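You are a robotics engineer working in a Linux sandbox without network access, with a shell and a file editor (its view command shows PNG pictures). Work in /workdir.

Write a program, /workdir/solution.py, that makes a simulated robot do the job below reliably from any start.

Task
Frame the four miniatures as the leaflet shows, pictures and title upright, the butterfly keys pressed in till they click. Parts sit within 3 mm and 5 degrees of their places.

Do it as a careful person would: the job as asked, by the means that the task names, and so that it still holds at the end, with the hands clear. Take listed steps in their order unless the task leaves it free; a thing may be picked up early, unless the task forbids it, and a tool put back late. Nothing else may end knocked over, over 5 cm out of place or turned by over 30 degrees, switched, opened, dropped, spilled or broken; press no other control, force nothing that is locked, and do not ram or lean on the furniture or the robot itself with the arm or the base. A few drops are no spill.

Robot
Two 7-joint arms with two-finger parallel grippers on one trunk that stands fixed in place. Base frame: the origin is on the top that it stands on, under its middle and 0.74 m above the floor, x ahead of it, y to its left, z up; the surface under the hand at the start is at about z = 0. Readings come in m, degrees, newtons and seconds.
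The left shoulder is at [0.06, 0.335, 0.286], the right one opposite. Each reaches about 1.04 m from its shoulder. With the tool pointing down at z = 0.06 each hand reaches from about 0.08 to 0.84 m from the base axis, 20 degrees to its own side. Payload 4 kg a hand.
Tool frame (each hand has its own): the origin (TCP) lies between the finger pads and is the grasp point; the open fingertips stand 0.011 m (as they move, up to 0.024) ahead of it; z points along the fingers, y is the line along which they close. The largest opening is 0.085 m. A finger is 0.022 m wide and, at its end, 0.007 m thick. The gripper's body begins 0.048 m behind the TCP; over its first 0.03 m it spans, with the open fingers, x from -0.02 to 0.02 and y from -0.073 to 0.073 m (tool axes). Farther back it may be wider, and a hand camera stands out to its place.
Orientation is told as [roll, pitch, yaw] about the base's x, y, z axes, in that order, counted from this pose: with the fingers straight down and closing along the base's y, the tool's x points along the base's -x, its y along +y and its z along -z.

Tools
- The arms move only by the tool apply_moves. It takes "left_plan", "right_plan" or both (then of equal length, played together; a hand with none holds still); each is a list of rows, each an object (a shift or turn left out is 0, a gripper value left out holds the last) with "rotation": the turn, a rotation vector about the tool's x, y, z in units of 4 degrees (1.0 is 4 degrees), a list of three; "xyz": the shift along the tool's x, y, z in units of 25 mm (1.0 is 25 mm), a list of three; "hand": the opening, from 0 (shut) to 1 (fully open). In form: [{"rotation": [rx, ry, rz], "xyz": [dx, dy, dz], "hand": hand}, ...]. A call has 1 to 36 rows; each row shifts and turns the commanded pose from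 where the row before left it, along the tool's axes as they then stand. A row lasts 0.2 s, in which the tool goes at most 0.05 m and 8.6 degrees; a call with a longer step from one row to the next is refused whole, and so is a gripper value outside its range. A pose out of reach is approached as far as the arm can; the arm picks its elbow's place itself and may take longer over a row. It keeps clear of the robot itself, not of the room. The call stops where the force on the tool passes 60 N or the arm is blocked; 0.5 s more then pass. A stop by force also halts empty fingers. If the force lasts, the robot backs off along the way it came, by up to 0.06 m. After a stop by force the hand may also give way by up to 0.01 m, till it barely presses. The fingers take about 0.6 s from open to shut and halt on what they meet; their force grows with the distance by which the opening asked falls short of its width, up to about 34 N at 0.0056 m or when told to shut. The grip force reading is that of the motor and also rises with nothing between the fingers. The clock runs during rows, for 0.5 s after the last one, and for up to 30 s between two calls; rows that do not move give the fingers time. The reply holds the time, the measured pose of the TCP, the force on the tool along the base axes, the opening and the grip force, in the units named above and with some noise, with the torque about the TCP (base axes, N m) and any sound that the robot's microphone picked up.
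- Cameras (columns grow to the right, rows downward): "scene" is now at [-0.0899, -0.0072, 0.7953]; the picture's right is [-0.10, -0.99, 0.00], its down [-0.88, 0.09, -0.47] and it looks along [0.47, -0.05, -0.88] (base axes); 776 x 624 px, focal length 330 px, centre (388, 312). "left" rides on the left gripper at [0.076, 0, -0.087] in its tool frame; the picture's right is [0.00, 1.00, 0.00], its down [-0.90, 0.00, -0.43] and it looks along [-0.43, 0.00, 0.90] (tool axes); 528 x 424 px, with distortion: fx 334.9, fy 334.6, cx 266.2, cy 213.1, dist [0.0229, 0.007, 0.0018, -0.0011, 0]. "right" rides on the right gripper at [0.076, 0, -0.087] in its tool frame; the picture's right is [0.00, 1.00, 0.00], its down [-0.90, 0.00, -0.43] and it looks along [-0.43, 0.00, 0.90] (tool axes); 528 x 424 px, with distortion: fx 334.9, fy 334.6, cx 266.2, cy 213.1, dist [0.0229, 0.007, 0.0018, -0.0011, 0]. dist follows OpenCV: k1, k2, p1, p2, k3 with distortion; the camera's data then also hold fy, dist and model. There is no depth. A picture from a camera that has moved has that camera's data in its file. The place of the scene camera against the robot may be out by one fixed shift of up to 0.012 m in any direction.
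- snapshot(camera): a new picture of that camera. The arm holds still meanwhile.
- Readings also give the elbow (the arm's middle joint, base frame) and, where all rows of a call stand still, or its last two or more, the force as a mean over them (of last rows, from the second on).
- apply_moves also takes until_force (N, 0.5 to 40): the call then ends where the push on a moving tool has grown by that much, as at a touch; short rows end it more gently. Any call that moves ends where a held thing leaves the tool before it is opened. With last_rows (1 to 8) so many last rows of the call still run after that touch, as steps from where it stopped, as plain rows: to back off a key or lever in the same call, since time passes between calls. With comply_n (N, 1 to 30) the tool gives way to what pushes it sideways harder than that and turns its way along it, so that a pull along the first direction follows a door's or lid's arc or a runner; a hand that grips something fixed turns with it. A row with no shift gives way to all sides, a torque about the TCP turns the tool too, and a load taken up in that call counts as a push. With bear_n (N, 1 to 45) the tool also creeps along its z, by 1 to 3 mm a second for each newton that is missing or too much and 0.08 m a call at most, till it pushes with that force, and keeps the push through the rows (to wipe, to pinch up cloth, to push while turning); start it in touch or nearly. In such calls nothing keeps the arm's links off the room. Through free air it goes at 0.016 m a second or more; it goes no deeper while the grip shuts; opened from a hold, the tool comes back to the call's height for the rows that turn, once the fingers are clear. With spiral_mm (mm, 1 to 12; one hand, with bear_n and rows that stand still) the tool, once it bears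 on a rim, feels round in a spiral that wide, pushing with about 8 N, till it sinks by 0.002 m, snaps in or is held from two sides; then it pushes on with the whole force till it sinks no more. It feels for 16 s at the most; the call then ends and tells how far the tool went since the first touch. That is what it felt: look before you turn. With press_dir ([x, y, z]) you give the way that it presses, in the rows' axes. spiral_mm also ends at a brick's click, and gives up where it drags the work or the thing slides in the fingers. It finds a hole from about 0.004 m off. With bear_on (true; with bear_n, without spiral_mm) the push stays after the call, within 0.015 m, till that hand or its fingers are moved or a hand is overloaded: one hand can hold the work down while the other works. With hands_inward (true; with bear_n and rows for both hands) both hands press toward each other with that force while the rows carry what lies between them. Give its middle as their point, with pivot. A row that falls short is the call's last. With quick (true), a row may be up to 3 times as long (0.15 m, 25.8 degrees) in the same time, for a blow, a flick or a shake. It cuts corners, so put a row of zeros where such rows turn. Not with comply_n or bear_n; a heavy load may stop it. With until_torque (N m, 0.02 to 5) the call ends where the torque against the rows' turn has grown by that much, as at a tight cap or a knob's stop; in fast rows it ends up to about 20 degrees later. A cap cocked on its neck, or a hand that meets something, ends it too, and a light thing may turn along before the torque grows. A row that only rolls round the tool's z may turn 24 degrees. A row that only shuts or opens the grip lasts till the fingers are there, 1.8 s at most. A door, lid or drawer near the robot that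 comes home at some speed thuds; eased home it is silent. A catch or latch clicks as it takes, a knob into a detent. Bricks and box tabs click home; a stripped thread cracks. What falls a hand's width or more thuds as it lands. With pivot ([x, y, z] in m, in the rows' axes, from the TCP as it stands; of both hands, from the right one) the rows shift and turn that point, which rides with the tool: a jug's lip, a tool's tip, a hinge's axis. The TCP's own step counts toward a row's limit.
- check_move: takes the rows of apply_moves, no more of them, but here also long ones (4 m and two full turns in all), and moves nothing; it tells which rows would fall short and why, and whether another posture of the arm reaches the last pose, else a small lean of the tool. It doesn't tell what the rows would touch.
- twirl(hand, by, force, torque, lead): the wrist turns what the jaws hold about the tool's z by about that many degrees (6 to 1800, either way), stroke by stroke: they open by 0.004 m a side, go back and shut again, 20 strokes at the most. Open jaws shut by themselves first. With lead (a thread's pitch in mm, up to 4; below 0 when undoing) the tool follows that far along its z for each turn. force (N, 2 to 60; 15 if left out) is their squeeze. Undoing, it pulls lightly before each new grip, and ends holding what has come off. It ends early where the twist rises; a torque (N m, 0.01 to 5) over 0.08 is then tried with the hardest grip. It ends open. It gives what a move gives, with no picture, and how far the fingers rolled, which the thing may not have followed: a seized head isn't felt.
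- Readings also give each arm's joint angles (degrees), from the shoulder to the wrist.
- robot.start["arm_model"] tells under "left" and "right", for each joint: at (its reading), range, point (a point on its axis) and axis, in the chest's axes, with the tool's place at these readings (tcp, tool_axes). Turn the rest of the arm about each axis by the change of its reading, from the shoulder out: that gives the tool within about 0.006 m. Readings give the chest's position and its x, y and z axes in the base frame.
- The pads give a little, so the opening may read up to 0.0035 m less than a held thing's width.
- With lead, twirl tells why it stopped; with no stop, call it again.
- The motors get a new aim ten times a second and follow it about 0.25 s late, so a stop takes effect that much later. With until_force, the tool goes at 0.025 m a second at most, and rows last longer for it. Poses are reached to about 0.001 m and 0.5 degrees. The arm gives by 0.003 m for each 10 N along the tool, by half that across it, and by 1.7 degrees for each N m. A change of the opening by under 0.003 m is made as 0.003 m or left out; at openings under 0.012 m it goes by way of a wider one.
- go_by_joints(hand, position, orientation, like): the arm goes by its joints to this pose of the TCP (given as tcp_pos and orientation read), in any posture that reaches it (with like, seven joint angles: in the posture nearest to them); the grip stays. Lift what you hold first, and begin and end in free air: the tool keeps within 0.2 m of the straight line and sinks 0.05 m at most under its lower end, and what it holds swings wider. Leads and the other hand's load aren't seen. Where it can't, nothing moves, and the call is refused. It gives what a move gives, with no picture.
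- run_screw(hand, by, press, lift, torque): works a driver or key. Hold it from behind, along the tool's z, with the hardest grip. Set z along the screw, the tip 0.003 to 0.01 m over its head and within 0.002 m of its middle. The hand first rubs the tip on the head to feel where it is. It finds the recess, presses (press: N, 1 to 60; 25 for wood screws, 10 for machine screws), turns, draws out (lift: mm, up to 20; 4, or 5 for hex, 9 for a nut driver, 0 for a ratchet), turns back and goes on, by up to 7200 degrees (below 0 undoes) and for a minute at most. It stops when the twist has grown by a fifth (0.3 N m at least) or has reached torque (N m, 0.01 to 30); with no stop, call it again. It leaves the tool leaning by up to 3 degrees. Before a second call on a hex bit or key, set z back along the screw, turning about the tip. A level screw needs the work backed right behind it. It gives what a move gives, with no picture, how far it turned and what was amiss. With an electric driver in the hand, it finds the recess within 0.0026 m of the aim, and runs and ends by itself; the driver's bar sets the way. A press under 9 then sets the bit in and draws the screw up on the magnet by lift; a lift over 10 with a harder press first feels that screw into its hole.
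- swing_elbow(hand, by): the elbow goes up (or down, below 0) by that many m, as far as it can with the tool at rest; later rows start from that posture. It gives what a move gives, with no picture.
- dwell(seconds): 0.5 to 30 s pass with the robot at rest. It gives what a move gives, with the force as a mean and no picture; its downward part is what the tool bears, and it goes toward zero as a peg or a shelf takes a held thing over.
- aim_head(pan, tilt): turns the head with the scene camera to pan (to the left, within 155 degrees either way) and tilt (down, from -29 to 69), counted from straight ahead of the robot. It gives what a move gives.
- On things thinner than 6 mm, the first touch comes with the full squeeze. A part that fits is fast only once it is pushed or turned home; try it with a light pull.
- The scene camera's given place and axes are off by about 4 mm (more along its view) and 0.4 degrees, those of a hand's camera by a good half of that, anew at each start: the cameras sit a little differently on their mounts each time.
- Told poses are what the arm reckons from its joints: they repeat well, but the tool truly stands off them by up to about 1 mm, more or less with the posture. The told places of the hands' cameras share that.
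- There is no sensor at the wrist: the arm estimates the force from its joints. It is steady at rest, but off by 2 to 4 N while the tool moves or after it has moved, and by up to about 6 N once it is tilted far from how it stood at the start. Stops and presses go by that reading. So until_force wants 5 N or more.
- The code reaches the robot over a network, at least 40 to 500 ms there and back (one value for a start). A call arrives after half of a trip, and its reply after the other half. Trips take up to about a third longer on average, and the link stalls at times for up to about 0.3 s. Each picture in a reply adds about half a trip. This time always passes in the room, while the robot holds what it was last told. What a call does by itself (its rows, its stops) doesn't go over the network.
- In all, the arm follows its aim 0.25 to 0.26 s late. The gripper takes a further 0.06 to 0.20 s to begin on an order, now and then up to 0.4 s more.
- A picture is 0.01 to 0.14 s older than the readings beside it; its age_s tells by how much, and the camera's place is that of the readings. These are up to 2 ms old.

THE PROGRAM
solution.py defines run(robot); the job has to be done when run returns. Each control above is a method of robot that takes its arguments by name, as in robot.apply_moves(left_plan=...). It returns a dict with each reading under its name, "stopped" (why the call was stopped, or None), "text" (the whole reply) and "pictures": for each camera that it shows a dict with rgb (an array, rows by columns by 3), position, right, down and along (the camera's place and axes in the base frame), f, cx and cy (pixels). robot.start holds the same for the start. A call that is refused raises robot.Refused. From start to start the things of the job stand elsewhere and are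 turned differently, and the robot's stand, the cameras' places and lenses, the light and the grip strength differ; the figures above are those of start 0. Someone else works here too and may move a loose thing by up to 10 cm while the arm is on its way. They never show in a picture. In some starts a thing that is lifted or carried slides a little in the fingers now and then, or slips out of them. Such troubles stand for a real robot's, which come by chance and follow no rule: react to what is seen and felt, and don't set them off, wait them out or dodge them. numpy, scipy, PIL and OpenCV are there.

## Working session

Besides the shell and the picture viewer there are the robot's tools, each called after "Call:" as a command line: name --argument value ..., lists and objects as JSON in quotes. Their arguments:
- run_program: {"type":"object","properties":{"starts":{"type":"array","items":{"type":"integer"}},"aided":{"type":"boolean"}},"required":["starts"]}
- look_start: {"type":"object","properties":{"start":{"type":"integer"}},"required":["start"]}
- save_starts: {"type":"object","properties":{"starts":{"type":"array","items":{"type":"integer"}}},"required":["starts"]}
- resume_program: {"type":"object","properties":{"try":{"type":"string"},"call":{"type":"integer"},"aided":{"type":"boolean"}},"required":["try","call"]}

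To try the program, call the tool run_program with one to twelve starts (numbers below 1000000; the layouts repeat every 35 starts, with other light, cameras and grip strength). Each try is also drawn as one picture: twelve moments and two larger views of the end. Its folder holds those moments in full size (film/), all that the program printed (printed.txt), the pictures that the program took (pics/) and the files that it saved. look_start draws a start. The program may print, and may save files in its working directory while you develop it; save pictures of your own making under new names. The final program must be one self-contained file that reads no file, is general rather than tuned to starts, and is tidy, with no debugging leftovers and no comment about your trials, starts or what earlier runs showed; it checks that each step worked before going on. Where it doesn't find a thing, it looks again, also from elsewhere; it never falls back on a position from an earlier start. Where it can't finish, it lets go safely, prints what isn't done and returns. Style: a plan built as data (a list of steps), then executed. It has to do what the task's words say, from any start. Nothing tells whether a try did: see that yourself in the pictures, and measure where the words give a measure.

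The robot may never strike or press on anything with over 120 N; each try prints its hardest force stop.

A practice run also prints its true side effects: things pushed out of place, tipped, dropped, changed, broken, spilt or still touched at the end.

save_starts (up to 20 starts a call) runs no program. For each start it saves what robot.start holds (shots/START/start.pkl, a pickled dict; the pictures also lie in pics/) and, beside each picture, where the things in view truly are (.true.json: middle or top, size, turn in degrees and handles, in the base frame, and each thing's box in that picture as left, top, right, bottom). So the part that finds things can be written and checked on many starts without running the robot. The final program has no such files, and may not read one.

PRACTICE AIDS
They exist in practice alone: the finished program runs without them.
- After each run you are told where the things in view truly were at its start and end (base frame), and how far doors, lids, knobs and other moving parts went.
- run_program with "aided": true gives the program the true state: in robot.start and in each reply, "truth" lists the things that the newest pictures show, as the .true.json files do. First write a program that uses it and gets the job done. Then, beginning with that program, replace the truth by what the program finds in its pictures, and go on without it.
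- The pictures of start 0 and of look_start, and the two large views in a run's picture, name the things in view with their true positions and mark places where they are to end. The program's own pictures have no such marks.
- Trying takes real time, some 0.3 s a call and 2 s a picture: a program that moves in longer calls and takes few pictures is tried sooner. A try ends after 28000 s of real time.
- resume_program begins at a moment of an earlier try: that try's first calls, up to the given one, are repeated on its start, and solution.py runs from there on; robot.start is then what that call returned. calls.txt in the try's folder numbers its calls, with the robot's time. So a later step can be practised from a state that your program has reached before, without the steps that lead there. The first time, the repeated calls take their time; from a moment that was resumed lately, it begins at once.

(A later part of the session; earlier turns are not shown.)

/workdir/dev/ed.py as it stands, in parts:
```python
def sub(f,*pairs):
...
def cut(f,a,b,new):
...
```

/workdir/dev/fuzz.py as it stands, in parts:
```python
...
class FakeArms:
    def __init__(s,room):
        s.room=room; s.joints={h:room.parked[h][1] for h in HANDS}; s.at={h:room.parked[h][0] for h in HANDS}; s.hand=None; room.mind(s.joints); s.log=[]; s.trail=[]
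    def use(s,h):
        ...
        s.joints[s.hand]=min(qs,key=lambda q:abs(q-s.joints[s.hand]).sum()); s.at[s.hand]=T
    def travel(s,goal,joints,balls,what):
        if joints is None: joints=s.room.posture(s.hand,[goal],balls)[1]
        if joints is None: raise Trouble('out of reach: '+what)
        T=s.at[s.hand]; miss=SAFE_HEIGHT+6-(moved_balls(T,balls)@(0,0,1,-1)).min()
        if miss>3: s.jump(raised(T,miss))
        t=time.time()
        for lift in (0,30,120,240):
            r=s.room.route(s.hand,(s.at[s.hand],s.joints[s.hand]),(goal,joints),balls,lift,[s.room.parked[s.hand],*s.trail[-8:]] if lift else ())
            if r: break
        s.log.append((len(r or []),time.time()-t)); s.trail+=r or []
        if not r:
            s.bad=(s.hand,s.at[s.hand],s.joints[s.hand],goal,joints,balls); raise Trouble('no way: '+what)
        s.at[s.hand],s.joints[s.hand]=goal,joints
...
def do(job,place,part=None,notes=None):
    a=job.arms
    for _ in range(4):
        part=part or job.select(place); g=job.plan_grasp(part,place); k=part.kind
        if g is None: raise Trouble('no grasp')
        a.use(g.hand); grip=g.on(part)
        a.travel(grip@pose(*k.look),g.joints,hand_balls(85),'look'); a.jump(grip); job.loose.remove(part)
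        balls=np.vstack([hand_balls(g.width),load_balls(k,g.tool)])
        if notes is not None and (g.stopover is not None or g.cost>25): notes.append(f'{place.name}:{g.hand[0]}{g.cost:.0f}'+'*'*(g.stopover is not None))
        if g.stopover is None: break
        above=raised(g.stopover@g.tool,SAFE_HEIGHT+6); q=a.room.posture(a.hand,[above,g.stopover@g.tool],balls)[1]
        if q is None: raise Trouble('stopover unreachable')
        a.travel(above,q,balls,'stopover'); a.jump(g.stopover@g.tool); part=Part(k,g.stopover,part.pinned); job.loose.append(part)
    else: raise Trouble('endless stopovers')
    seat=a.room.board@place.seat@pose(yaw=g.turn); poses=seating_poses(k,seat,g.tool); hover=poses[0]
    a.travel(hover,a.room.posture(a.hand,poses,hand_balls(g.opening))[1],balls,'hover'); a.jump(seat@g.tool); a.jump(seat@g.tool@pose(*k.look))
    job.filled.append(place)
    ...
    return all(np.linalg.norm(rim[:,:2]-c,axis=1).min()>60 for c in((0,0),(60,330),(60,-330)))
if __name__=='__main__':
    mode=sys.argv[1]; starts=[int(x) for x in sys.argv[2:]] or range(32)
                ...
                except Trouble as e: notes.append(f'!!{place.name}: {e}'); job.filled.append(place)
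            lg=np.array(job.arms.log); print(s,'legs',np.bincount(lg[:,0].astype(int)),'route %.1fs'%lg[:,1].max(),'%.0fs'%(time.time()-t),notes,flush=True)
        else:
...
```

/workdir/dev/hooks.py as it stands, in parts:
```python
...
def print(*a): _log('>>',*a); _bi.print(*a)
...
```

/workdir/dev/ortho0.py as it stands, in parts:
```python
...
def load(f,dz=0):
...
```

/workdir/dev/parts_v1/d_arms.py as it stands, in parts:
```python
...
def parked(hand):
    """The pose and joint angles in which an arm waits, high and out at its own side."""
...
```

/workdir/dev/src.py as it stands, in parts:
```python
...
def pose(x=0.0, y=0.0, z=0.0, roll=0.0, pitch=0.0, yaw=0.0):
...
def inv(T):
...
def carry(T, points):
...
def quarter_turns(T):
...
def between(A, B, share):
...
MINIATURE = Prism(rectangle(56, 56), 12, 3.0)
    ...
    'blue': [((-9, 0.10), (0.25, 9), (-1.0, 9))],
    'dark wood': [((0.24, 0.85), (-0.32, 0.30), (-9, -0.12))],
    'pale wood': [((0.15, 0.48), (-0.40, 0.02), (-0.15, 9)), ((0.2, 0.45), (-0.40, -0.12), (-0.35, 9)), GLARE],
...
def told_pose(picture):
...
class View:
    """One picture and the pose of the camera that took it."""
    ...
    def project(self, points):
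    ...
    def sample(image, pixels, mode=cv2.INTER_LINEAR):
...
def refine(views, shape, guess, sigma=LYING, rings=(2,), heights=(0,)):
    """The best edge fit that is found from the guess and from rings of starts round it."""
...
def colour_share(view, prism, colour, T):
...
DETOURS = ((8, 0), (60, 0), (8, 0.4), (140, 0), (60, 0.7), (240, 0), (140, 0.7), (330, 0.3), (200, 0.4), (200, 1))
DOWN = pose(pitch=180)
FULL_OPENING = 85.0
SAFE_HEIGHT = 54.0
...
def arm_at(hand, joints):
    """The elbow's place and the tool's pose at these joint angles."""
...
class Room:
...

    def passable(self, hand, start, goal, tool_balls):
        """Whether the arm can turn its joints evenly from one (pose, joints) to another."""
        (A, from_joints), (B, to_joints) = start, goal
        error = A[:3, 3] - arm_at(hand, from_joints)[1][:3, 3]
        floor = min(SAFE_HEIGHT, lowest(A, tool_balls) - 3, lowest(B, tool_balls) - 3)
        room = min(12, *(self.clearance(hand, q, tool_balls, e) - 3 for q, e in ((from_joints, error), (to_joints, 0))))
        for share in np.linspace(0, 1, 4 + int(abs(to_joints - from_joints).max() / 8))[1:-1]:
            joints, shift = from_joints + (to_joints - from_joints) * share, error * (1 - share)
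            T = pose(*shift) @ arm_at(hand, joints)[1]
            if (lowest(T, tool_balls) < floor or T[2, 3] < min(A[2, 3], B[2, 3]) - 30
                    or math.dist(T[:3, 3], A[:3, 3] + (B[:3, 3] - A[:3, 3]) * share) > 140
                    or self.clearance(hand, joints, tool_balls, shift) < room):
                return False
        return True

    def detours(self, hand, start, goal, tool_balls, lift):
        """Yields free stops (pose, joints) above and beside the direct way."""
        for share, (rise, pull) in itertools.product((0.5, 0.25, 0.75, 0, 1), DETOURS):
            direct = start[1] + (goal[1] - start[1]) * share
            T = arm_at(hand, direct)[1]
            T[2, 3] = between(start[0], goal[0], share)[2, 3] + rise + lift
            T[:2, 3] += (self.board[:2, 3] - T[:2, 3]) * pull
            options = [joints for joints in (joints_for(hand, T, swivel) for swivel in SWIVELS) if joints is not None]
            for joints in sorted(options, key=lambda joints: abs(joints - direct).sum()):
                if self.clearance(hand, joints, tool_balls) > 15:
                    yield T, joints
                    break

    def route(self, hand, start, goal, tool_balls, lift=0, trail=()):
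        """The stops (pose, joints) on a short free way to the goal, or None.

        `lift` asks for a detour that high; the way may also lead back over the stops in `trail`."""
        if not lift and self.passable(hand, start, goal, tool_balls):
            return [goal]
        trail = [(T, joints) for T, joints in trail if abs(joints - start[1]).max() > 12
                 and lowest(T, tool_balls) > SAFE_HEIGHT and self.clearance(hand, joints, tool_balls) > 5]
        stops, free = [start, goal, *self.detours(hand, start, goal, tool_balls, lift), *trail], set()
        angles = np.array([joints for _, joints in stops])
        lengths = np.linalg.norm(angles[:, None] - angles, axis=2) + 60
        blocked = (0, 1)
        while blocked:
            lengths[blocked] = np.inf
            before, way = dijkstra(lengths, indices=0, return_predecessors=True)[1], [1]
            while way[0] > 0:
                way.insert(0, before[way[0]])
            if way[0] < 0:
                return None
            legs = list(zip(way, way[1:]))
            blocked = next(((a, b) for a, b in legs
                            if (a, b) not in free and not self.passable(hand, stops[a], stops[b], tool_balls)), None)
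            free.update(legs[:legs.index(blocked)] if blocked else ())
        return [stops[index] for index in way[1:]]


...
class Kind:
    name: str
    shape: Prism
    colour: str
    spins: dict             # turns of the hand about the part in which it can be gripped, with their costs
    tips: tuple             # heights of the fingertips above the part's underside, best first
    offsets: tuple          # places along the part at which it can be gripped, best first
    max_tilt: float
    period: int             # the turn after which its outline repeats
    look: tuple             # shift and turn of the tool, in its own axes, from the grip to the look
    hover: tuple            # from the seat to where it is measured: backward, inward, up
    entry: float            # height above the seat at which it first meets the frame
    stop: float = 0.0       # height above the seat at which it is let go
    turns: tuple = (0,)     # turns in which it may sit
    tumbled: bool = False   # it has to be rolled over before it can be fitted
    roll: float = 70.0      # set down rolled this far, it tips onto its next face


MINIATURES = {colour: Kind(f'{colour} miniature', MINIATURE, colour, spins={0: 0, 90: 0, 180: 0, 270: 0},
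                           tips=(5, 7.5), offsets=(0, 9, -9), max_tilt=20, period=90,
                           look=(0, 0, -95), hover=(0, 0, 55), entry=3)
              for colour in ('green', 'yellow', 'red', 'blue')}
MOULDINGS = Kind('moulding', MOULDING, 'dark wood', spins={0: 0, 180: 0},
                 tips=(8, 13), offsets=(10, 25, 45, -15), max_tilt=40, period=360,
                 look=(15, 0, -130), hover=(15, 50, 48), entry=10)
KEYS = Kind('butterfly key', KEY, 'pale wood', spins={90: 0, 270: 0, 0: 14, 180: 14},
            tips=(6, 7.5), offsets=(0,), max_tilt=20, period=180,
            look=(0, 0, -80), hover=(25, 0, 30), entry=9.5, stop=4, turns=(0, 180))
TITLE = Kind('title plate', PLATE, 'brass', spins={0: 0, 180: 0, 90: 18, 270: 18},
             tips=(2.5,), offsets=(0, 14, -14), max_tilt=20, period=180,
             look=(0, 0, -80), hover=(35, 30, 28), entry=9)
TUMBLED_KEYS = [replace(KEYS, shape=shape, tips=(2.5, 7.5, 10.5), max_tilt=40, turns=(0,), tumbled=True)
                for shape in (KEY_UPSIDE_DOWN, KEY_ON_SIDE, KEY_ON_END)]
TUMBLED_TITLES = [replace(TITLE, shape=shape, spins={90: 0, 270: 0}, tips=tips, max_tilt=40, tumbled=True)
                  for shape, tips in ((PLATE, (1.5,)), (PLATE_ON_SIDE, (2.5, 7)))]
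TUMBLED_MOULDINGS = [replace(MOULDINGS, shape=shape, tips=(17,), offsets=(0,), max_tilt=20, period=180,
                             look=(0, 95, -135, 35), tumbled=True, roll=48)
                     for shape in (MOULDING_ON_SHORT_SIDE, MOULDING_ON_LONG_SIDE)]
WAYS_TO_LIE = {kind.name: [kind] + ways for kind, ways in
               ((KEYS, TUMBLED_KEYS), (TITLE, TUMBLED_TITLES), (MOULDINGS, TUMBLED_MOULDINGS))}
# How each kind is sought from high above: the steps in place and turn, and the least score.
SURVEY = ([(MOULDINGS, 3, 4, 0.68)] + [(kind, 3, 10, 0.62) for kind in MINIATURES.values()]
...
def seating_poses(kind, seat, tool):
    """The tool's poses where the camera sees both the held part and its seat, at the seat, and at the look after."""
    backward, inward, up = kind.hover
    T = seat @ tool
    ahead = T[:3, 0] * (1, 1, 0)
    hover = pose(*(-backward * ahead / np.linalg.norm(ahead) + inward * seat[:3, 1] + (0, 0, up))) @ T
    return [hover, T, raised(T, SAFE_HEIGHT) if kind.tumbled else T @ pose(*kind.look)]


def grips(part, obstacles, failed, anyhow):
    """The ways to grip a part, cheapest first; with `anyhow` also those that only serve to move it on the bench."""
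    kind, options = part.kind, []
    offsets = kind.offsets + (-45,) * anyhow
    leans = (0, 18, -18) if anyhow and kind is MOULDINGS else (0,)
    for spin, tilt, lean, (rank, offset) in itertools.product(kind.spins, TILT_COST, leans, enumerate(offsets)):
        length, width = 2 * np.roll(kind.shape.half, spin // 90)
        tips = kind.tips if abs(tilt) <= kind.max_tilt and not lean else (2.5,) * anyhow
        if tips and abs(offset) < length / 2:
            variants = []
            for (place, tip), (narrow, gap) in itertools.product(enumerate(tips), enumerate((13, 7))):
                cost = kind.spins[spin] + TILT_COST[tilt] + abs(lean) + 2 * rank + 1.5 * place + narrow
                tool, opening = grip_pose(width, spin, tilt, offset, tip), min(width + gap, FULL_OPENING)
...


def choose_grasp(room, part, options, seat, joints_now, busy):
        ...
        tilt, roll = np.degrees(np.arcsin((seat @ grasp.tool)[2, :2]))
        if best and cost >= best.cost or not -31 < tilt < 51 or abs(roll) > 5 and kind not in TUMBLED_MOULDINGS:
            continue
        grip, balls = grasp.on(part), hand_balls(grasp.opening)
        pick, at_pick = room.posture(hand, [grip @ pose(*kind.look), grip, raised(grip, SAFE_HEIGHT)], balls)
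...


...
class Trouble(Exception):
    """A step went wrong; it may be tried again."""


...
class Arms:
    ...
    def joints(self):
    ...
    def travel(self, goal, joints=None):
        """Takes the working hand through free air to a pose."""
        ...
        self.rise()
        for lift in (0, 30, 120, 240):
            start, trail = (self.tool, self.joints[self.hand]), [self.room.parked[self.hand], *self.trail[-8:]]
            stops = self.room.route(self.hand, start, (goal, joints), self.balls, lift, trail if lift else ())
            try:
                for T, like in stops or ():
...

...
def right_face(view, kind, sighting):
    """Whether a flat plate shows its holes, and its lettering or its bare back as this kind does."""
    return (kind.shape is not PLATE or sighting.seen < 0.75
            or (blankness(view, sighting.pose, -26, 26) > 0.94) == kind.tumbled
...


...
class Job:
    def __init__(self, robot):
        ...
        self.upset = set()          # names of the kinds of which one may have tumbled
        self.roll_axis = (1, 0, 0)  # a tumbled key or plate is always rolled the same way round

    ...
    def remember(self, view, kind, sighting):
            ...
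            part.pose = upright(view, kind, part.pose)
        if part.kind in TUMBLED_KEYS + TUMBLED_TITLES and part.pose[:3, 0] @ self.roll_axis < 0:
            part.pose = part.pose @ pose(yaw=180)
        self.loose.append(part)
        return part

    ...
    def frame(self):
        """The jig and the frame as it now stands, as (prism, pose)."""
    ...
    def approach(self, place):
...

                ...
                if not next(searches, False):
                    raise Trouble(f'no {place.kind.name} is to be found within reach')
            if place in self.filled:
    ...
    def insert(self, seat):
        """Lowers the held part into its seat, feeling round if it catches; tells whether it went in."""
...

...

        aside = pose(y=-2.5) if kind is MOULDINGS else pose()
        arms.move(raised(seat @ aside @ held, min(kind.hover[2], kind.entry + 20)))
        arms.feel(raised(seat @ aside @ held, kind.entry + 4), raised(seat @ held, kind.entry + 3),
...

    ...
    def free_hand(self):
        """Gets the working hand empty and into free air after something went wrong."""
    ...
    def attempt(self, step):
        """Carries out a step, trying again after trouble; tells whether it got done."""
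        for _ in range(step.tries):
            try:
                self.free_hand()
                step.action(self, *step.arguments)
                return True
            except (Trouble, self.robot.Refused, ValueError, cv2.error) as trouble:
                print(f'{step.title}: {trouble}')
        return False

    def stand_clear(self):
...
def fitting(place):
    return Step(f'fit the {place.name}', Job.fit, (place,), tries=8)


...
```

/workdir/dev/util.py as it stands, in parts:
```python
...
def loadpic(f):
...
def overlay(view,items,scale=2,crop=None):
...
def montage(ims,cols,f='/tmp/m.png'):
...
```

```bash
cd /workdir; ls runs/031_start8124 runs/031_start8124/film; ls runs/031_start8124/pics | wc -l; sed -n '1,2p;95,150p' runs/031_start8124/calls.txt | tr '\n' ';'; tail -3 runs/031_start8124/calls.txt
```

```text
runs/031_start8124:
calls.txt
film
film.png
pics
printed.txt
solution.py

runs/031_start8124/film:
00_0s.png
01_56s.png
02_102s.png
03_176s.png
04_283s.png
05_439s.png
06_684s.png
07_849s.png
08_995s.png
09_1168s.png
10_1388s.png
11_1661s.png
924
1 0.1 s snapshot;2 5.0 s go_by_joints;95 206.7 s snapshot;96 208.2 s apply_moves;97 211.0 s apply_moves;98 212.2 s apply_moves;99 213.4 s apply_moves;100 214.5 s apply_moves;101 214.5 s snapshot;102 217.6 s go_by_joints;103 217.7 s snapshot;104 219.6 s apply_moves;105 219.7 s snapshot;106 222.3 s apply_moves;107 223.7 s apply_moves;108 225.2 s apply_moves;109 229.7 s go_by_joints;110 231.3 s apply_moves;111 232.6 s go_by_joints;112 232.7 s snapshot;113 233.7 s apply_moves;114 233.8 s snapshot;115 238.0 s go_by_joints;116 240.0 s go_by_joints;117 240.1 s snapshot;118 241.2 s go_by_joints;119 241.3 s snapshot;120 242.3 s go_by_joints;121 243.5 s go_by_joints;122 243.5 s snapshot;123 249.1 s go_by_joints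;124 252.3 s go_by_joints;125 252.4 s snapshot;126 253.4 s apply_moves;127 253.5 s snapshot;128 255.8 s go_by_joints;129 255.9 s snapshot;130 256.9 s apply_moves;131 257.0 s snapshot;132 259.4 s go_by_joints;133 259.5 s snapshot;134 260.5 s apply_moves;135 260.6 s snapshot;136 263.3 s go_by_joints;137 263.4 s snapshot;138 264.4 s apply_moves;139 264.4 s snapshot;140 266.6 s go_by_joints;141 266.7 s snapshot;142 267.7 s apply_moves;143 267.8 s snapshot;144 273.6 s go_by_joints;145 273.7 s snapshot;146 274.7 s apply_moves;147 274.8 s snapshot;148 277.5 s go_by_joints;149 277.6 s snapshot;150 278.8 s apply_moves;1059 1652.2 s snapshot
1060 1655.0 s go_by_joints
1061 1661.4 s go_by_joints
```

View /workdir/runs/031_start8124/film.png

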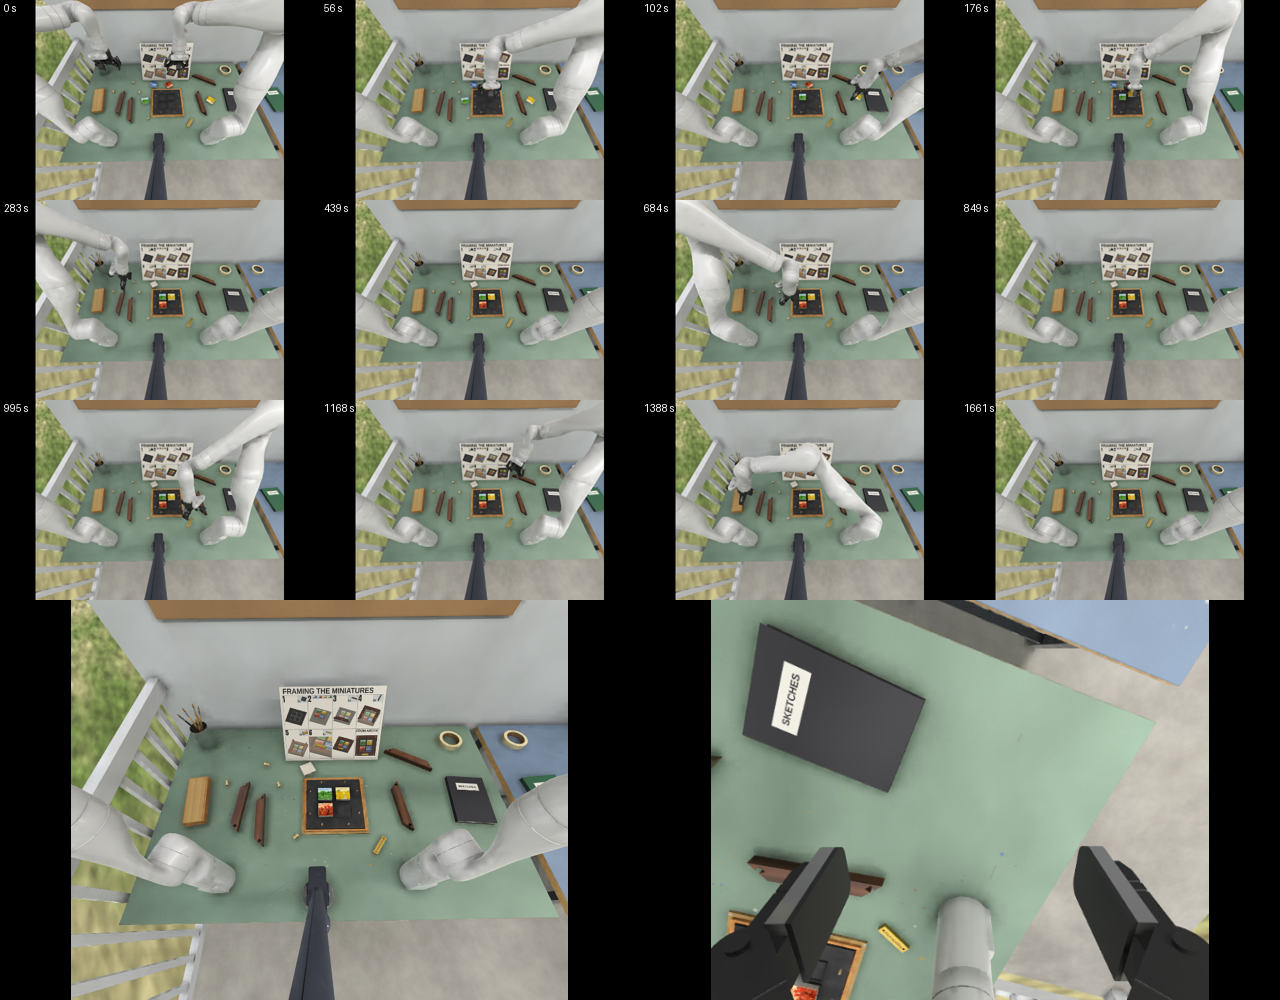

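View /workdir/runs/031_start34/film.png

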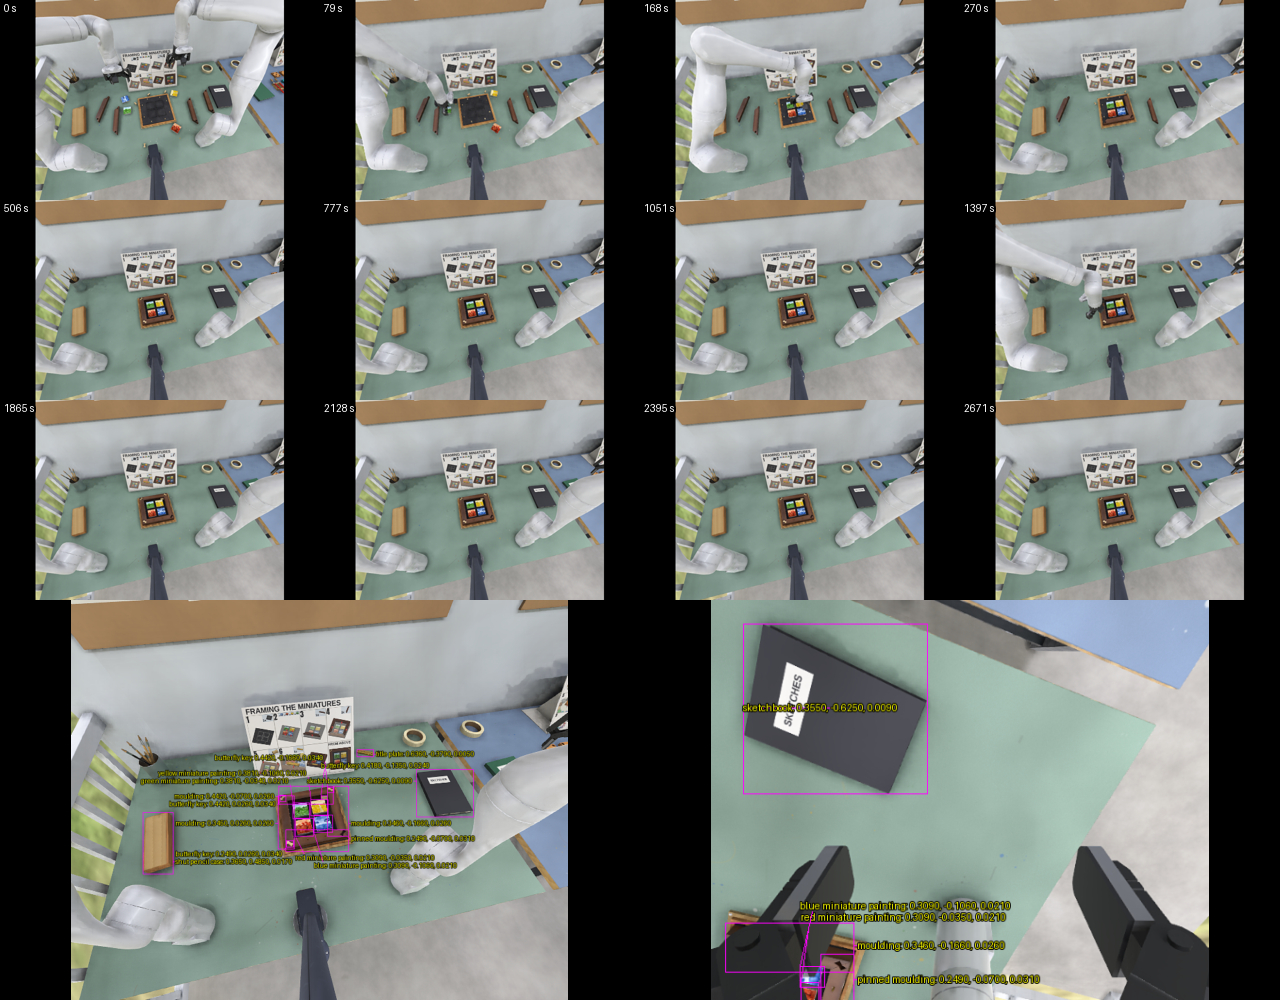

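```bash
cd /workdir; ls -d runs/0{19,2?,3?}_* | wc -l; cat runs/0{19,2?,3?}_*/printed.txt | grep -o "the [a-z ]* slipped" | sed 's/green \|yellow \|red \|blue //' | sort | uniq -c; grep -l slipped runs/0{19,2?,3?}_*/printed.txt | wc -l; grep -H "Not done" runs/0{19,2?,3?}_*/printed.txt | cut -c1-90
python3 - <<'E'
import sys; sys.path.insert(0,'/workdir/dev')
from util import *
def near(run,pt,n0,k=6,r=60):
    fs=sorted(glob.glob(f'/workdir/runs/{run}/pics/*.png'),key=lambda f:int(os.path.basename(f).split('_')[0]))
    out=[]
    for f in fs:
        n=int(os.path.basename(f).split('_')[0])
        if n<n0 or 'scene' in f or n>n0+110: continue
        p=json.load(open(f[:-4]+'.json')); T=told_pose(p); q=carry(inv(T),[pt])[0]
        if q[2]>0 and abs(q[0]/q[2])<0.6 and -0.5<q[1]/q[2]<0.3: out.append((n,f,np.linalg.norm(q)))
    return out
a=near('031_start8124',(510,25,12),100); b=near('031_start34',(418,-135,24),150)
print([(n,round(d)) for n,f,d in a]); print([(n,round(d)) for n,f,d in b])
E
```

```text
104
     14 the butterfly key slipped
     31 the miniature slipped
     27 the moulding slipped
      7 the title plate slipped
39
runs/019_start73/printed.txt:Not done: look over the frame
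runs/020_start88/printed.txt:Not done: fit the bottom right key; press the bottom right ke
runs/023_start20/printed.txt:Not done: fit the bottom right key; press the bottom right ke
runs/023_start21/printed.txt:Not done: find the frame; set up the left camera; set up the 
runs/023_start31/printed.txt:Not done: fit the blue miniature; fit the pinned moulding; fi
runs/026_start91/printed.txt:Not done: fit the pinned moulding; fit the right moulding; fi
runs/029_start91/printed.txt:Not done: fit the left moulding
runs/031_start34/printed.txt:Not done: fit the bottom right key; press the bottom right ke
runs/031_start8124/printed.txt:Not done: fit the blue miniature; fit the pinned moulding; 
[(111, 222), (128, 208), (130, 147), (138, 232), (140, 229), (151, 227), (154, 227), (160, 248), (162, 270), (164, 280), (166, 267), (168, 272), (171, 289)]
[(151, 243), (164, 159), (171, 242), (187, 336), (199, 214), (201, 202), (224, 175), (231, 230)]
```

```bash
cd /workdir; cat > /tmp/near.py <<'E'
import sys; sys.path.insert(0,'/workdir/dev')
from util import *
def near(run,pt,n0,n1):
    fs=sorted(glob.glob(f'/workdir/runs/{run}/pics/*.png'),key=lambda f:int(os.path.basename(f).split('_')[0]))
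    out=[]
    for f in fs:
        n=int(os.path.basename(f).split('_')[0])
        if n<n0 or 'scene' in f or n>n1: continue
        p=json.load(open(f[:-4]+'.json')); T=told_pose(p); q=carry(inv(T),[pt])[0]
        if q[2]>0 and abs(q[0]/q[2])<0.6 and -0.5<q[1]/q[2]<0.3: out.append((n,f,np.linalg.norm(q)))
    return out
def crop(f,pt,r,scale):
    p=loadpic(f); v=View(p,told_pose(p)); im=overlay(v,[],scale,(v.project(np.array([pt],float))[0],r)).copy(); cv2.putText(im,os.path.basename(f),(4,18),0,0.6,(255,255,255),2); return im
if __name__=='__main__':
    a=sorted(near('031_start8124',(510,25,12),125,400),key=lambda x:x[2])[:4]; b=sorted(near('031_start34',(418,-135,24),215,700),key=lambda x:x[2])[:4]
    print(a,b)
    montage([crop(f,(510,25,12),80,2) for n,f,d in a]+[crop(f,(418,-135,24),40,4) for n,f,d in b],4)
E
python3 /tmp/near.py
```

```text
[(130, '/workdir/runs/031_start8124/pics/130_right.png', np.float64(146.66321965646324)), (128, '/workdir/runs/031_start8124/pics/128_right.png', np.float64(208.46954213985316)), (151, '/workdir/runs/031_start8124/pics/151_left.png', np.float64(226.56506791648178)), (154, '/workdir/runs/031_start8124/pics/154_left.png', np.float64(227.00319381013125))] [(224, '/workdir/runs/031_start34/pics/224_right.png', np.float64(174.73574333833355)), (435, '/workdir/runs/031_start34/pics/435_left.png', np.float64(200.54760033468358)), (301, '/workdir/runs/031_start34/pics/301_left.png', np.float64(201.04519392415233)), (568, '/workdir/runs/031_start34/pics/568_left.png', np.float64(201.11372404686853))]
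```

View /tmp/m.png

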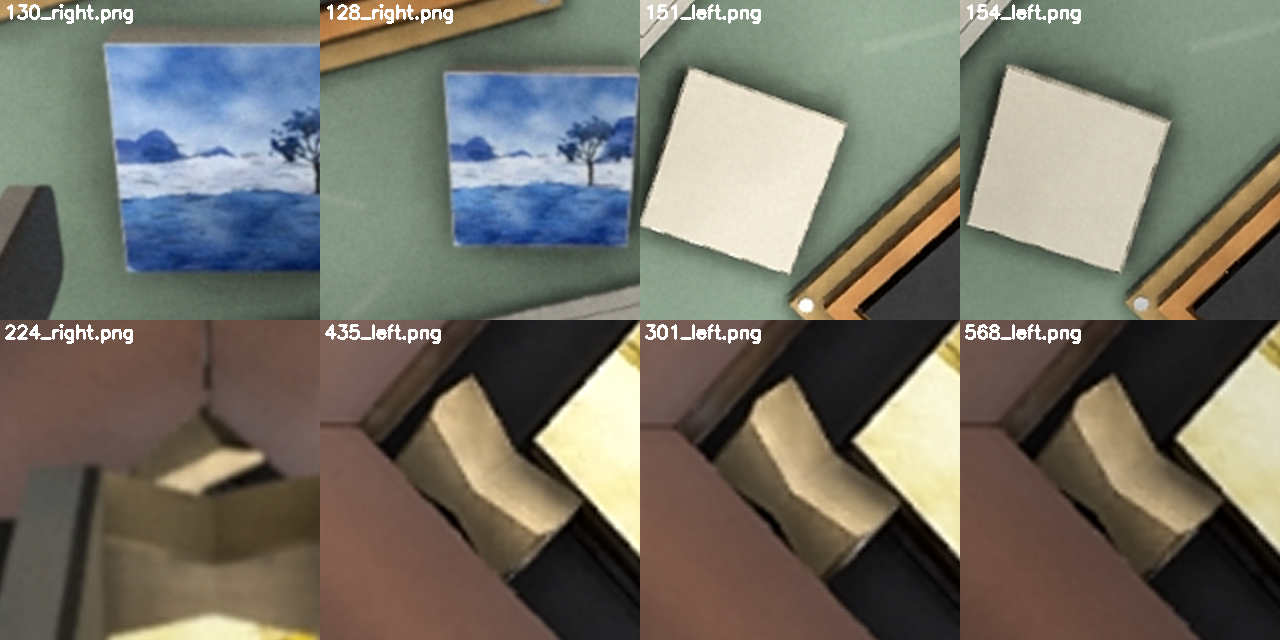

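```bash
cd /workdir; cat dev/x_roll.py; cat dev/ed.py; cat > /tmp/canvas.py <<'E'
import sys; sys.path.insert(0,'/workdir/dev'); sys.path.insert(0,'/tmp')
from near import *
for n,f,d in near('031_start8124',(510,25,12),138,400)[:14]:
    p=loadpic(f); v=View(p,told_pose(p))
    best=max((refine([v],MINIATURE,pose(508+dx,40+dy,yaw=a),rings=(4,)) for a in range(0,90,15) for dx in (0,) for dy in (0,20,-20)),key=lambda s:s.support)
    t=v.sample(v.tones,v.project(carry(best.pose,MINIATURE.face)))
    print(n,vec(best.pose)[[0,1,5]],'%.2f'%best.support,np.percentile(t,[5,50,95],axis=0).T.round(2).tolist())
E
python3 /tmp/canvas.py 2>&1 | sed 's/0000[0-9]*//g; s/9999[0-9]*//g'
```

```text
# dev: lays a key and the plate on their sides, so that the program has to roll them upright
def _upset(job,place):
    arms=job.arms; kind=place.kind
    part,_=job.approach(place)
    part.kind=replace(WAYS_TO_LIE[kind.name][1],shape=kind.shape)
    grasp=job.plan_grasp(part,place)
    if grasp is None: part.kind=kind; return
    arms.use(grasp.hand); arms.open_wide(); arms.travel(part.pose@grasp.tool@pose(*kind.look),grasp.joints)
    job.check_before_grip=lambda part:None
    try: job.pick(part,grasp)
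    finally: del job.check_before_grip
    job.lay_down([grasp.stopover]); job.loose[-1].lost=True
    print('upset',kind.name,_vec(grasp.stopover))
for _p in (CORNERS[2],NAMEPLATE):
    _i=[s.title for s in PLAN].index('fit the '+_p.name)
    PLAN.insert(_i,Step('upset',_upset,(_p,)))
_ld=Job.lay_down
def _lay(job,spots):
    k=job.arms.load[0]; _ld(job,spots); _log('>> laid',k.name,_NAMES.get(id(k.shape)),k.tumbled,_vec(job.loose[-1].pose),job.loose[-1].lost)
Job.lay_down=_lay
def sub(f,*pairs):
    f='/workdir/'+f; s=open(f).read()
    for a,b in zip(pairs[::2],pairs[1::2]):
        assert s.count(a)==1,(f,s.count(a),a); s=s.replace(a,b)
    open(f,'w').write(s)
def cut(f,a,b,new):
    f='/workdir/'+f; s=open(f).read(); assert s.count(a)==1,(f,a,s.count(a)); i=s.index(a); j=s.index(b,i+1) if b else len(s)
    open(f,'w').write(s[:i]+new+s[j:])
138 [514.23  56.73  26.26] 0.34 [[-0.01, 0.17, 0.18], [-0.02, 0.04, 0.05], [-0.42, 0.3, 0.34]]
140 [510.49  36.4   26.27] 0.42 [[0.0, 0.17, 0.17], [-0.01, 0.05, 0.06], [-0.25, 0.33, 0.36]]
151 [504.25  36.09  -0.15] 0.45 [[0.0, 0.17, 0.18], [-0.03, 0.04, 0.06], [-0.7, 0.35, 0.39]]
154 [505.6   35.29  -0.46] 0.37 [[-0.0, 0.17, 0.18], [-0.02, 0.04, 0.05], [-0.4, 0.32, 0.35]]
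160 [514.39  37.65  28.6 ] 0.40 [[0.04, 0.18, 0.18], [-0.01, 0.04, 0.05], [-0.42, 0.33, 0.35]]
162 [512.89  36.54  29.98] 0.37 [[0.12, 0.18, 0.18], [-0.01, 0.04, 0.05], [-0.46, 0.33, 0.36]]
164 [507.61  37.18  34.29] 0.43 [[0.06, 0.16, 0.19], [-0.03, 0.04, 0.08], [-1.26, -0.62, 0.39]]
166 [504.75  21.48  -0.84] 0.42 [[0.01, 0.16, 0.25], [-0.22, 0.02, 0.05], [-0.91, 0.02, 0.37]]
168 [505.08  14.36  -0.11] 0.44 [[-0.01, 0.11, 0.25], [-0.26, 0.0, 0.06], [-1.01, -0.04, 0.36]]
171 [510.37  19.32   3.36] 0.30 [[0.05, 0.15, 0.19], [-0.02, 0.04, 0.08], [-1.5, -1.13, 0.37]]
296 [507.62  36.1   -0.11] 0.40 [[0.0, 0.17, 0.18], [-0.02, 0.05, 0.06], [-0.32, 0.35, 0.39]]
298 [511.36  36.5   26.12] 0.37 [[0.0, 0.17, 0.18], [-0.02, 0.04, 0.05], [-0.37, 0.33, 0.35]]
304 [514.22  37.55  29.  ] 0.38 [[0.03, 0.18, 0.18], [-0.01, 0.04, 0.05], [-0.42, 0.33, 0.35]]
306 [512.43  36.8   28.23] 0.37 [[0.08, 0.18, 0.18], [-0.01, 0.04, 0.05], [-0.47, 0.33, 0.36]]
```

```bash
cd /workdir; cp -r parts dev/parts_v3; python3 - <<'E'
import sys; sys.path.insert(0,'dev')
from ed import sub,cut
sub('parts/b_shapes.py',"""    'dark wood':""","""    'canvas': [((0.05, 0.32), (-0.10, 0.32), (-0.45, 9))],
    'dark wood':""")
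sub('parts/e_kinds.py',
"""    hover: tuple            # from the seat to where it is measured: backward, inward, up
""","""    hover: tuple            # from the seat to where it is measured: backward, sideways, inward, up
""",
"""    tumbled: bool = False   # it has to be rolled over before it can be fitted
    roll: float = 70.0      # set down rolled this far, it tips onto its next face
""","""    small: bool = False     # it could not be got out of the gap between the pictures and the mouldings
    tumbled: bool = False   # it has to be rolled over before it can be fitted
    roll: float = 70.0      # set down rolled this far, it tips onto another face
    min_tilt: float = -30   # of the hand that sets it down
""",
"hover=(0, 0, 55), entry=3)","hover=(0, 0, 0, 55), entry=3)",
"hover=(15, 50, 48), entry=10)","hover=(15, 0, 50, 48), entry=10)",
"hover=(25, 0, 30), entry=9.5, stop=4, turns=(0, 180))","hover=(15, 36, 0, 30), entry=9.5, stop=4, turns=(0, 180), small=True)",
"hover=(35, 30, 28), entry=9)","hover=(15, 0, -48, 28), entry=9, small=True)",
"""WAYS_TO_LIE = {kind.name: [kind] + ways for kind, ways in
               ((KEYS, TUMBLED_KEYS), (TITLE, TUMBLED_TITLES), (MOULDINGS, TUMBLED_MOULDINGS))}
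""","""FACE_DOWN = [(kind, [replace(kind, colour='canvas', tips=(1.5,), max_tilt=60, tumbled=True, roll=110, min_tilt=-50)])
             for kind in MINIATURES.values()]
WAYS_TO_LIE = {kind.name: [kind] + ways for kind, ways in
               ((KEYS, TUMBLED_KEYS), (TITLE, TUMBLED_TITLES), (MOULDINGS, TUMBLED_MOULDINGS), *FACE_DOWN)}
""",
"40: 10}","40: 10, 60: 12}",
"""    backward, inward, up = kind.hover
    T = seat @ tool
    ahead = T[:3, 0] * (1, 1, 0)
    hover = pose(*(-backward * ahead / np.linalg.norm(ahead) + inward * seat[:3, 1] + (0, 0, up))) @ T
""","""    backward, sideways, inward, up = kind.hover
    T = seat @ tool
    ahead = T[:3, 0] * (1, 1, 0) / np.linalg.norm(T[:2, 0])
    hover = pose(*(-backward * ahead + sideways * T[:3, 1] + inward * seat[:3, 1] + (0, 0, up))) @ T
""",
"offsets = kind.offsets + (-45,) * anyhow","offsets = kind.offsets + ((5, -5) if kind.small else (-45,)) * anyhow",
"""        if best and cost >= best.cost or not -31 < tilt < 51 or abs(roll) > 5 and kind not in TUMBLED_MOULDINGS:
            continue
""","""        level = abs(roll) < 5 or kind in TUMBLED_MOULDINGS
        if best and cost >= best.cost or not (level and kind.min_tilt - 1 < tilt < 51):
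            continue
""")
sub('parts/g_telling.py',
'''    """Whether a flat plate shows its holes, and its lettering or its bare back as this kind does."""
''','''    """Whether a miniature or a flat plate shows its front or its bare back as this kind does, a plate its holes too."""
    if kind.shape is MINIATURE:
        return (colour_share(view, MINIATURE, 'canvas', sighting.pose) > 0.8) == kind.tumbled
''')
sub('parts/h_job.py',
"min(kind.hover[2], kind.entry + 20)","min(kind.hover[-1], kind.entry + 20)",
"# a tumbled key or plate is always rolled the same way round","# a tumbled part is always rolled the same way round",
"""        if part.kind in TUMBLED_KEYS + TUMBLED_TITLES and part.pose[:3, 0] @ self.roll_axis < 0:
            part.pose = part.pose @ pose(yaw=180)
""","""        if part.kind.tumbled and part.kind not in TUMBLED_MOULDINGS:
            part.pose = max(quarter_turns(part.pose)[::kind.period // 90], key=lambda T: T[:3, 0] @ self.roll_axis)
""",
"raise Trouble(f'no {place.kind.name} is to be found within reach')","raise Trouble(f'no {place.kind.name} is to be found within reach', worth=4)",
"""        for _ in range(step.tries):
            try:
                self.free_hand()
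                step.action(self, *step.arguments)
                return True
            except (Trouble, self.robot.Refused, ValueError, cv2.error) as trouble:
                print(f'{step.title}: {trouble}')
        return False
""","""        tries = step.tries
        while tries > 0:
            try:
                self.free_hand()
                step.action(self, *step.arguments)
                return True
            except (Trouble, self.robot.Refused, ValueError, cv2.error) as trouble:
                print(f'{step.title}: {trouble}')
                tries -= getattr(trouble, 'worth', 1)
        return False
""",
"Job.fit, (place,), tries=8)","Job.fit, (place,), tries=10)")
sub('parts/f_motion.py','''    """A step went wrong; it may be tried again."""
''','''    """A step went wrong; it may be tried again.  `worth` is how many of its tries that has used up."""

    def __init__(self, text, worth=1):
        super().__init__(text)
        self.worth = worth
''',
"""        for lift in (0, 30, 120, 240):
            start, trail = (self.tool, self.joints[self.hand]), [self.room.parked[self.hand], *self.trail[-8:]]
            stops = self.room.route(self.hand, start, (goal, joints), self.balls, lift, trail if lift else ())
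""","""        ways = [(0, True)] * bool(self.load and self.load[0].small) + [(lift, False) for lift in (0, 30, 120, 240)]
        for lift, skirt in ways:
            start, trail = (self.tool, self.joints[self.hand]), [self.room.parked[self.hand], *self.trail[-8:]]
            stops = self.room.route(self.hand, start, (goal, joints), self.balls, lift, trail if lift else (), skirt)
""")
sub('parts/d_arms.py',
"""DOWN = pose(pitch=180)
""","""# Stops beside the frame, on the board's axes.
ROUND_THE_FRAME = [point for point in itertools.product((-165, 0, 165), repeat=2) if any(point)]
DOWN = pose(pitch=180)
""",
'''    def passable(self, hand, start, goal, tool_balls):
        """Whether the arm can turn its joints evenly from one (pose, joints) to another."""
        (A, from_joints), (B, to_joints) = start, goal
''','''    def off_middle(self, T):
        """How far the fingertips stand from the middle of the frame, along its sides."""
        return abs(carry(inv(self.board) @ T, (0, 0, 24))[:2]).max()

    def passable(self, hand, start, goal, tool_balls, skirt):
        """Whether the arm can turn its joints evenly from one (pose, joints) to another."""
        (A, from_joints), (B, to_joints) = start, goal
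        berth = min(125, self.off_middle(A) - 8, self.off_middle(B) - 8) if skirt else 0
''',
"""T[2, 3] < min(A[2, 3], B[2, 3]) - 30
""","""T[2, 3] < min(A[2, 3], B[2, 3]) - 30 or self.off_middle(T) < berth
""")
cut('parts/d_arms.py','    def detours(','            options = [joints for','''    def detours(self, hand, start, goal, tool_balls, lift, skirt):
        """Yields free stops (pose, joints) above and beside the direct way, or round the frame."""
        aims = [(8, 1, point) for point in ROUND_THE_FRAME] if skirt else [(*way, (0, 0)) for way in DETOURS]
        for share, (rise, pull, point) in itertools.product((0.5, 0.25, 0.75, 0, 1), aims):
            direct = start[1] + (goal[1] - start[1]) * share
            T = arm_at(hand, direct)[1]
            T[2, 3] = between(start[0], goal[0], share)[2, 3] + rise + lift
            T[:2, 3] += (carry(self.board, (*point, 0))[:2] - T[:2, 3]) * pull
''')
sub('parts/d_arms.py',
'''    def route(self, hand, start, goal, tool_balls, lift=0, trail=()):''','''    def route(self, hand, start, goal, tool_balls, lift, trail, skirt):''',
'''        `lift` asks for a detour that high; the way may also lead back over the stops in `trail`."""
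        if not lift and self.passable(hand, start, goal, tool_balls):
''','''        `lift` asks for a detour that high; the way may also lead back over the stops in `trail`.  With
        `skirt` it leads round the frame, so that nothing can fall into that."""
        passable = functools.partial(self.passable, hand, tool_balls=tool_balls, skirt=skirt)
        if not lift and passable(start, goal):
''',
"*self.detours(hand, start, goal, tool_balls, lift), *trail]","*self.detours(hand, start, goal, tool_balls, lift, skirt), *trail]",
"""            blocked = next(((a, b) for a, b in legs
                            if (a, b) not in free and not self.passable(hand, stops[a], stops[b], tool_balls)), None)
""","""            blocked = next(((a, b) for a, b in legs if (a, b) not in free and not passable(stops[a], stops[b])), None)
""")
s=open('dev/fuzz.py').read()
s=s.replace("def travel(s,goal,joints,balls,what):","def travel(s,goal,joints,balls,what,small=False):")
s=s.replace("for lift in (0,30,120,240):","for lift,skirt in [(0,True)]*small+[(l,False) for l in (0,30,120,240)]:")
s=s.replace("if lift else ())\n","if lift else (),skirt)\n")
s=s.replace("s.trail+=r or []","s.trail+=r or []\n        if small: s.skirts.append(len(r) if skirt else 0)")
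s=s.replace("s.log=[]; s.trail=[]","s.log=[]; s.trail=[]; s.skirts=[]")
s=s.replace("balls,'stopover')","balls,'stopover',k.small)").replace("balls,'hover')","balls,'hover',k.small)")
s=s.replace("'%.0fs'%(time.time()-t),notes","'%.0fs'%(time.time()-t),'skirt',job.arms.skirts,notes")
open('dev/fuzz.py','w').write(s)
E
python3 dev/build.py; awk 'length>120' dev/src.py; (python3 dev/fuzz.py whole $(seq 0 15) > /tmp/w1.txt 2>&1 &  python3 dev/fuzz.py whole $(seq 16 31) > /tmp/w2.txt 2>&1; wait); cat /tmp/w1.txt /tmp/w2.txt
```

```text
1809 lines
0 legs [ 0 19  9  2] route 0.3s 12s skirt [3, 2, 1, 1, 3] []
1 legs [ 0 17  9  3] route 0.6s 13s skirt [3, 3, 2, 2, 3] []
2 legs [ 0 17 11  2] route 1.2s 14s skirt [3, 2, 1, 2, 3] []
3 legs [ 0 18 10  0  1] route 0.8s 14s skirt [2, 2, 1, 4, 2] []
4 legs [ 0 19  9] route 0.1s 12s skirt [2, 2, 2, 2, 1] []
5 legs [ 0 19 10] route 0.1s 11s skirt [1, 1, 1, 2, 2] []
6 legs [ 0 20  8  0  0  1] route 0.7s 13s skirt [2, 2, 1, 1, 5] []
7 legs [ 0 16 13  1] route 0.5s 13s skirt [3, 2, 1, 2, 2] []
8 legs [ 0 18 10] route 0.2s 16s skirt [2, 1, 2, 2, 2] []
9 legs [ 0 18  8  0  1] route 0.5s 13s skirt [2, 2, 2, 2, 4] []
10 legs [ 0 22  3  2] route 0.7s 10s skirt [3, 1, 1, 2, 3] []
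11 legs [ 0 20 11] route 0.2s 32s skirt [1, 2, 1, 2, 2] ['title plate:r25']
12 legs [ 0 17 13  2] route 0.4s 11s skirt [2, 1, 1, 3, 2] []
13 legs [ 0 21  8  1] route 0.4s 25s skirt [1, 2, 1, 1, 3] []
14 legs [ 0 17 10  2  1] route 1.4s 15s skirt [3, 3, 2, 2, 4] []
15 legs [ 0 20  8] route 0.3s 16s skirt [2, 2, 1, 2, 2] []
16 legs [ 0 21  8  1] route 0.1s 11s skirt [2, 1, 2, 2, 2] []
17 legs [ 0 17 12] route 0.1s 12s skirt [2, 2, 1, 2, 2] []
18 legs [ 0 15 10  1] route 0.2s 10s skirt [3, 2, 2, 2] []
19 legs [ 0 19  7  2] route 0.5s 11s skirt [3, 2, 1, 2, 3] []
20 legs [ 0 22 13] route 0.2s 15s skirt [1, 1, 1, 1, 2, 0] ['pinned moulding:r10*', 'bottom right key:r21*']
21 legs [ 0 24  6  1  1] route 0.9s 22s skirt [3, 1, 1, 1, 4] ['pinned moulding:l30*']
22 legs [ 0 15  9  0  1] route 0.6s 9s skirt [4, 0, 1, 2] []
23 legs [ 0 14 18  1] route 0.3s 16s skirt [2, 2, 1, 2, 3] []
24 legs [ 0 21 10  2] route 0.4s 37s skirt [3, 1, 1, 1, 3] ['pinned moulding:r12*']
25 legs [ 0 19 10  0  1] route 0.5s 12s skirt [2, 1, 1, 1, 4] []
26 legs [ 0 15 15  1  0  1] route 0.6s 13s skirt [3, 2, 2, 2, 5] []
27 legs [ 0 17 10  2  1] route 1.1s 16s skirt [3, 2, 1, 3, 4] []
28 legs [ 0 17 13] route 0.2s 14s skirt [1, 2, 1, 2, 2] []
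29 legs [ 0 19  8  2  1] route 0.6s 14s skirt [3, 3, 1, 1, 4] []
30 legs [ 0 18 12  1] route 0.3s 29s skirt [2, 2, 1, 2, 3] []
31 legs [ 0 17 15] route 0.5s 11s skirt [0, 1, 1, 2, 0] []
```

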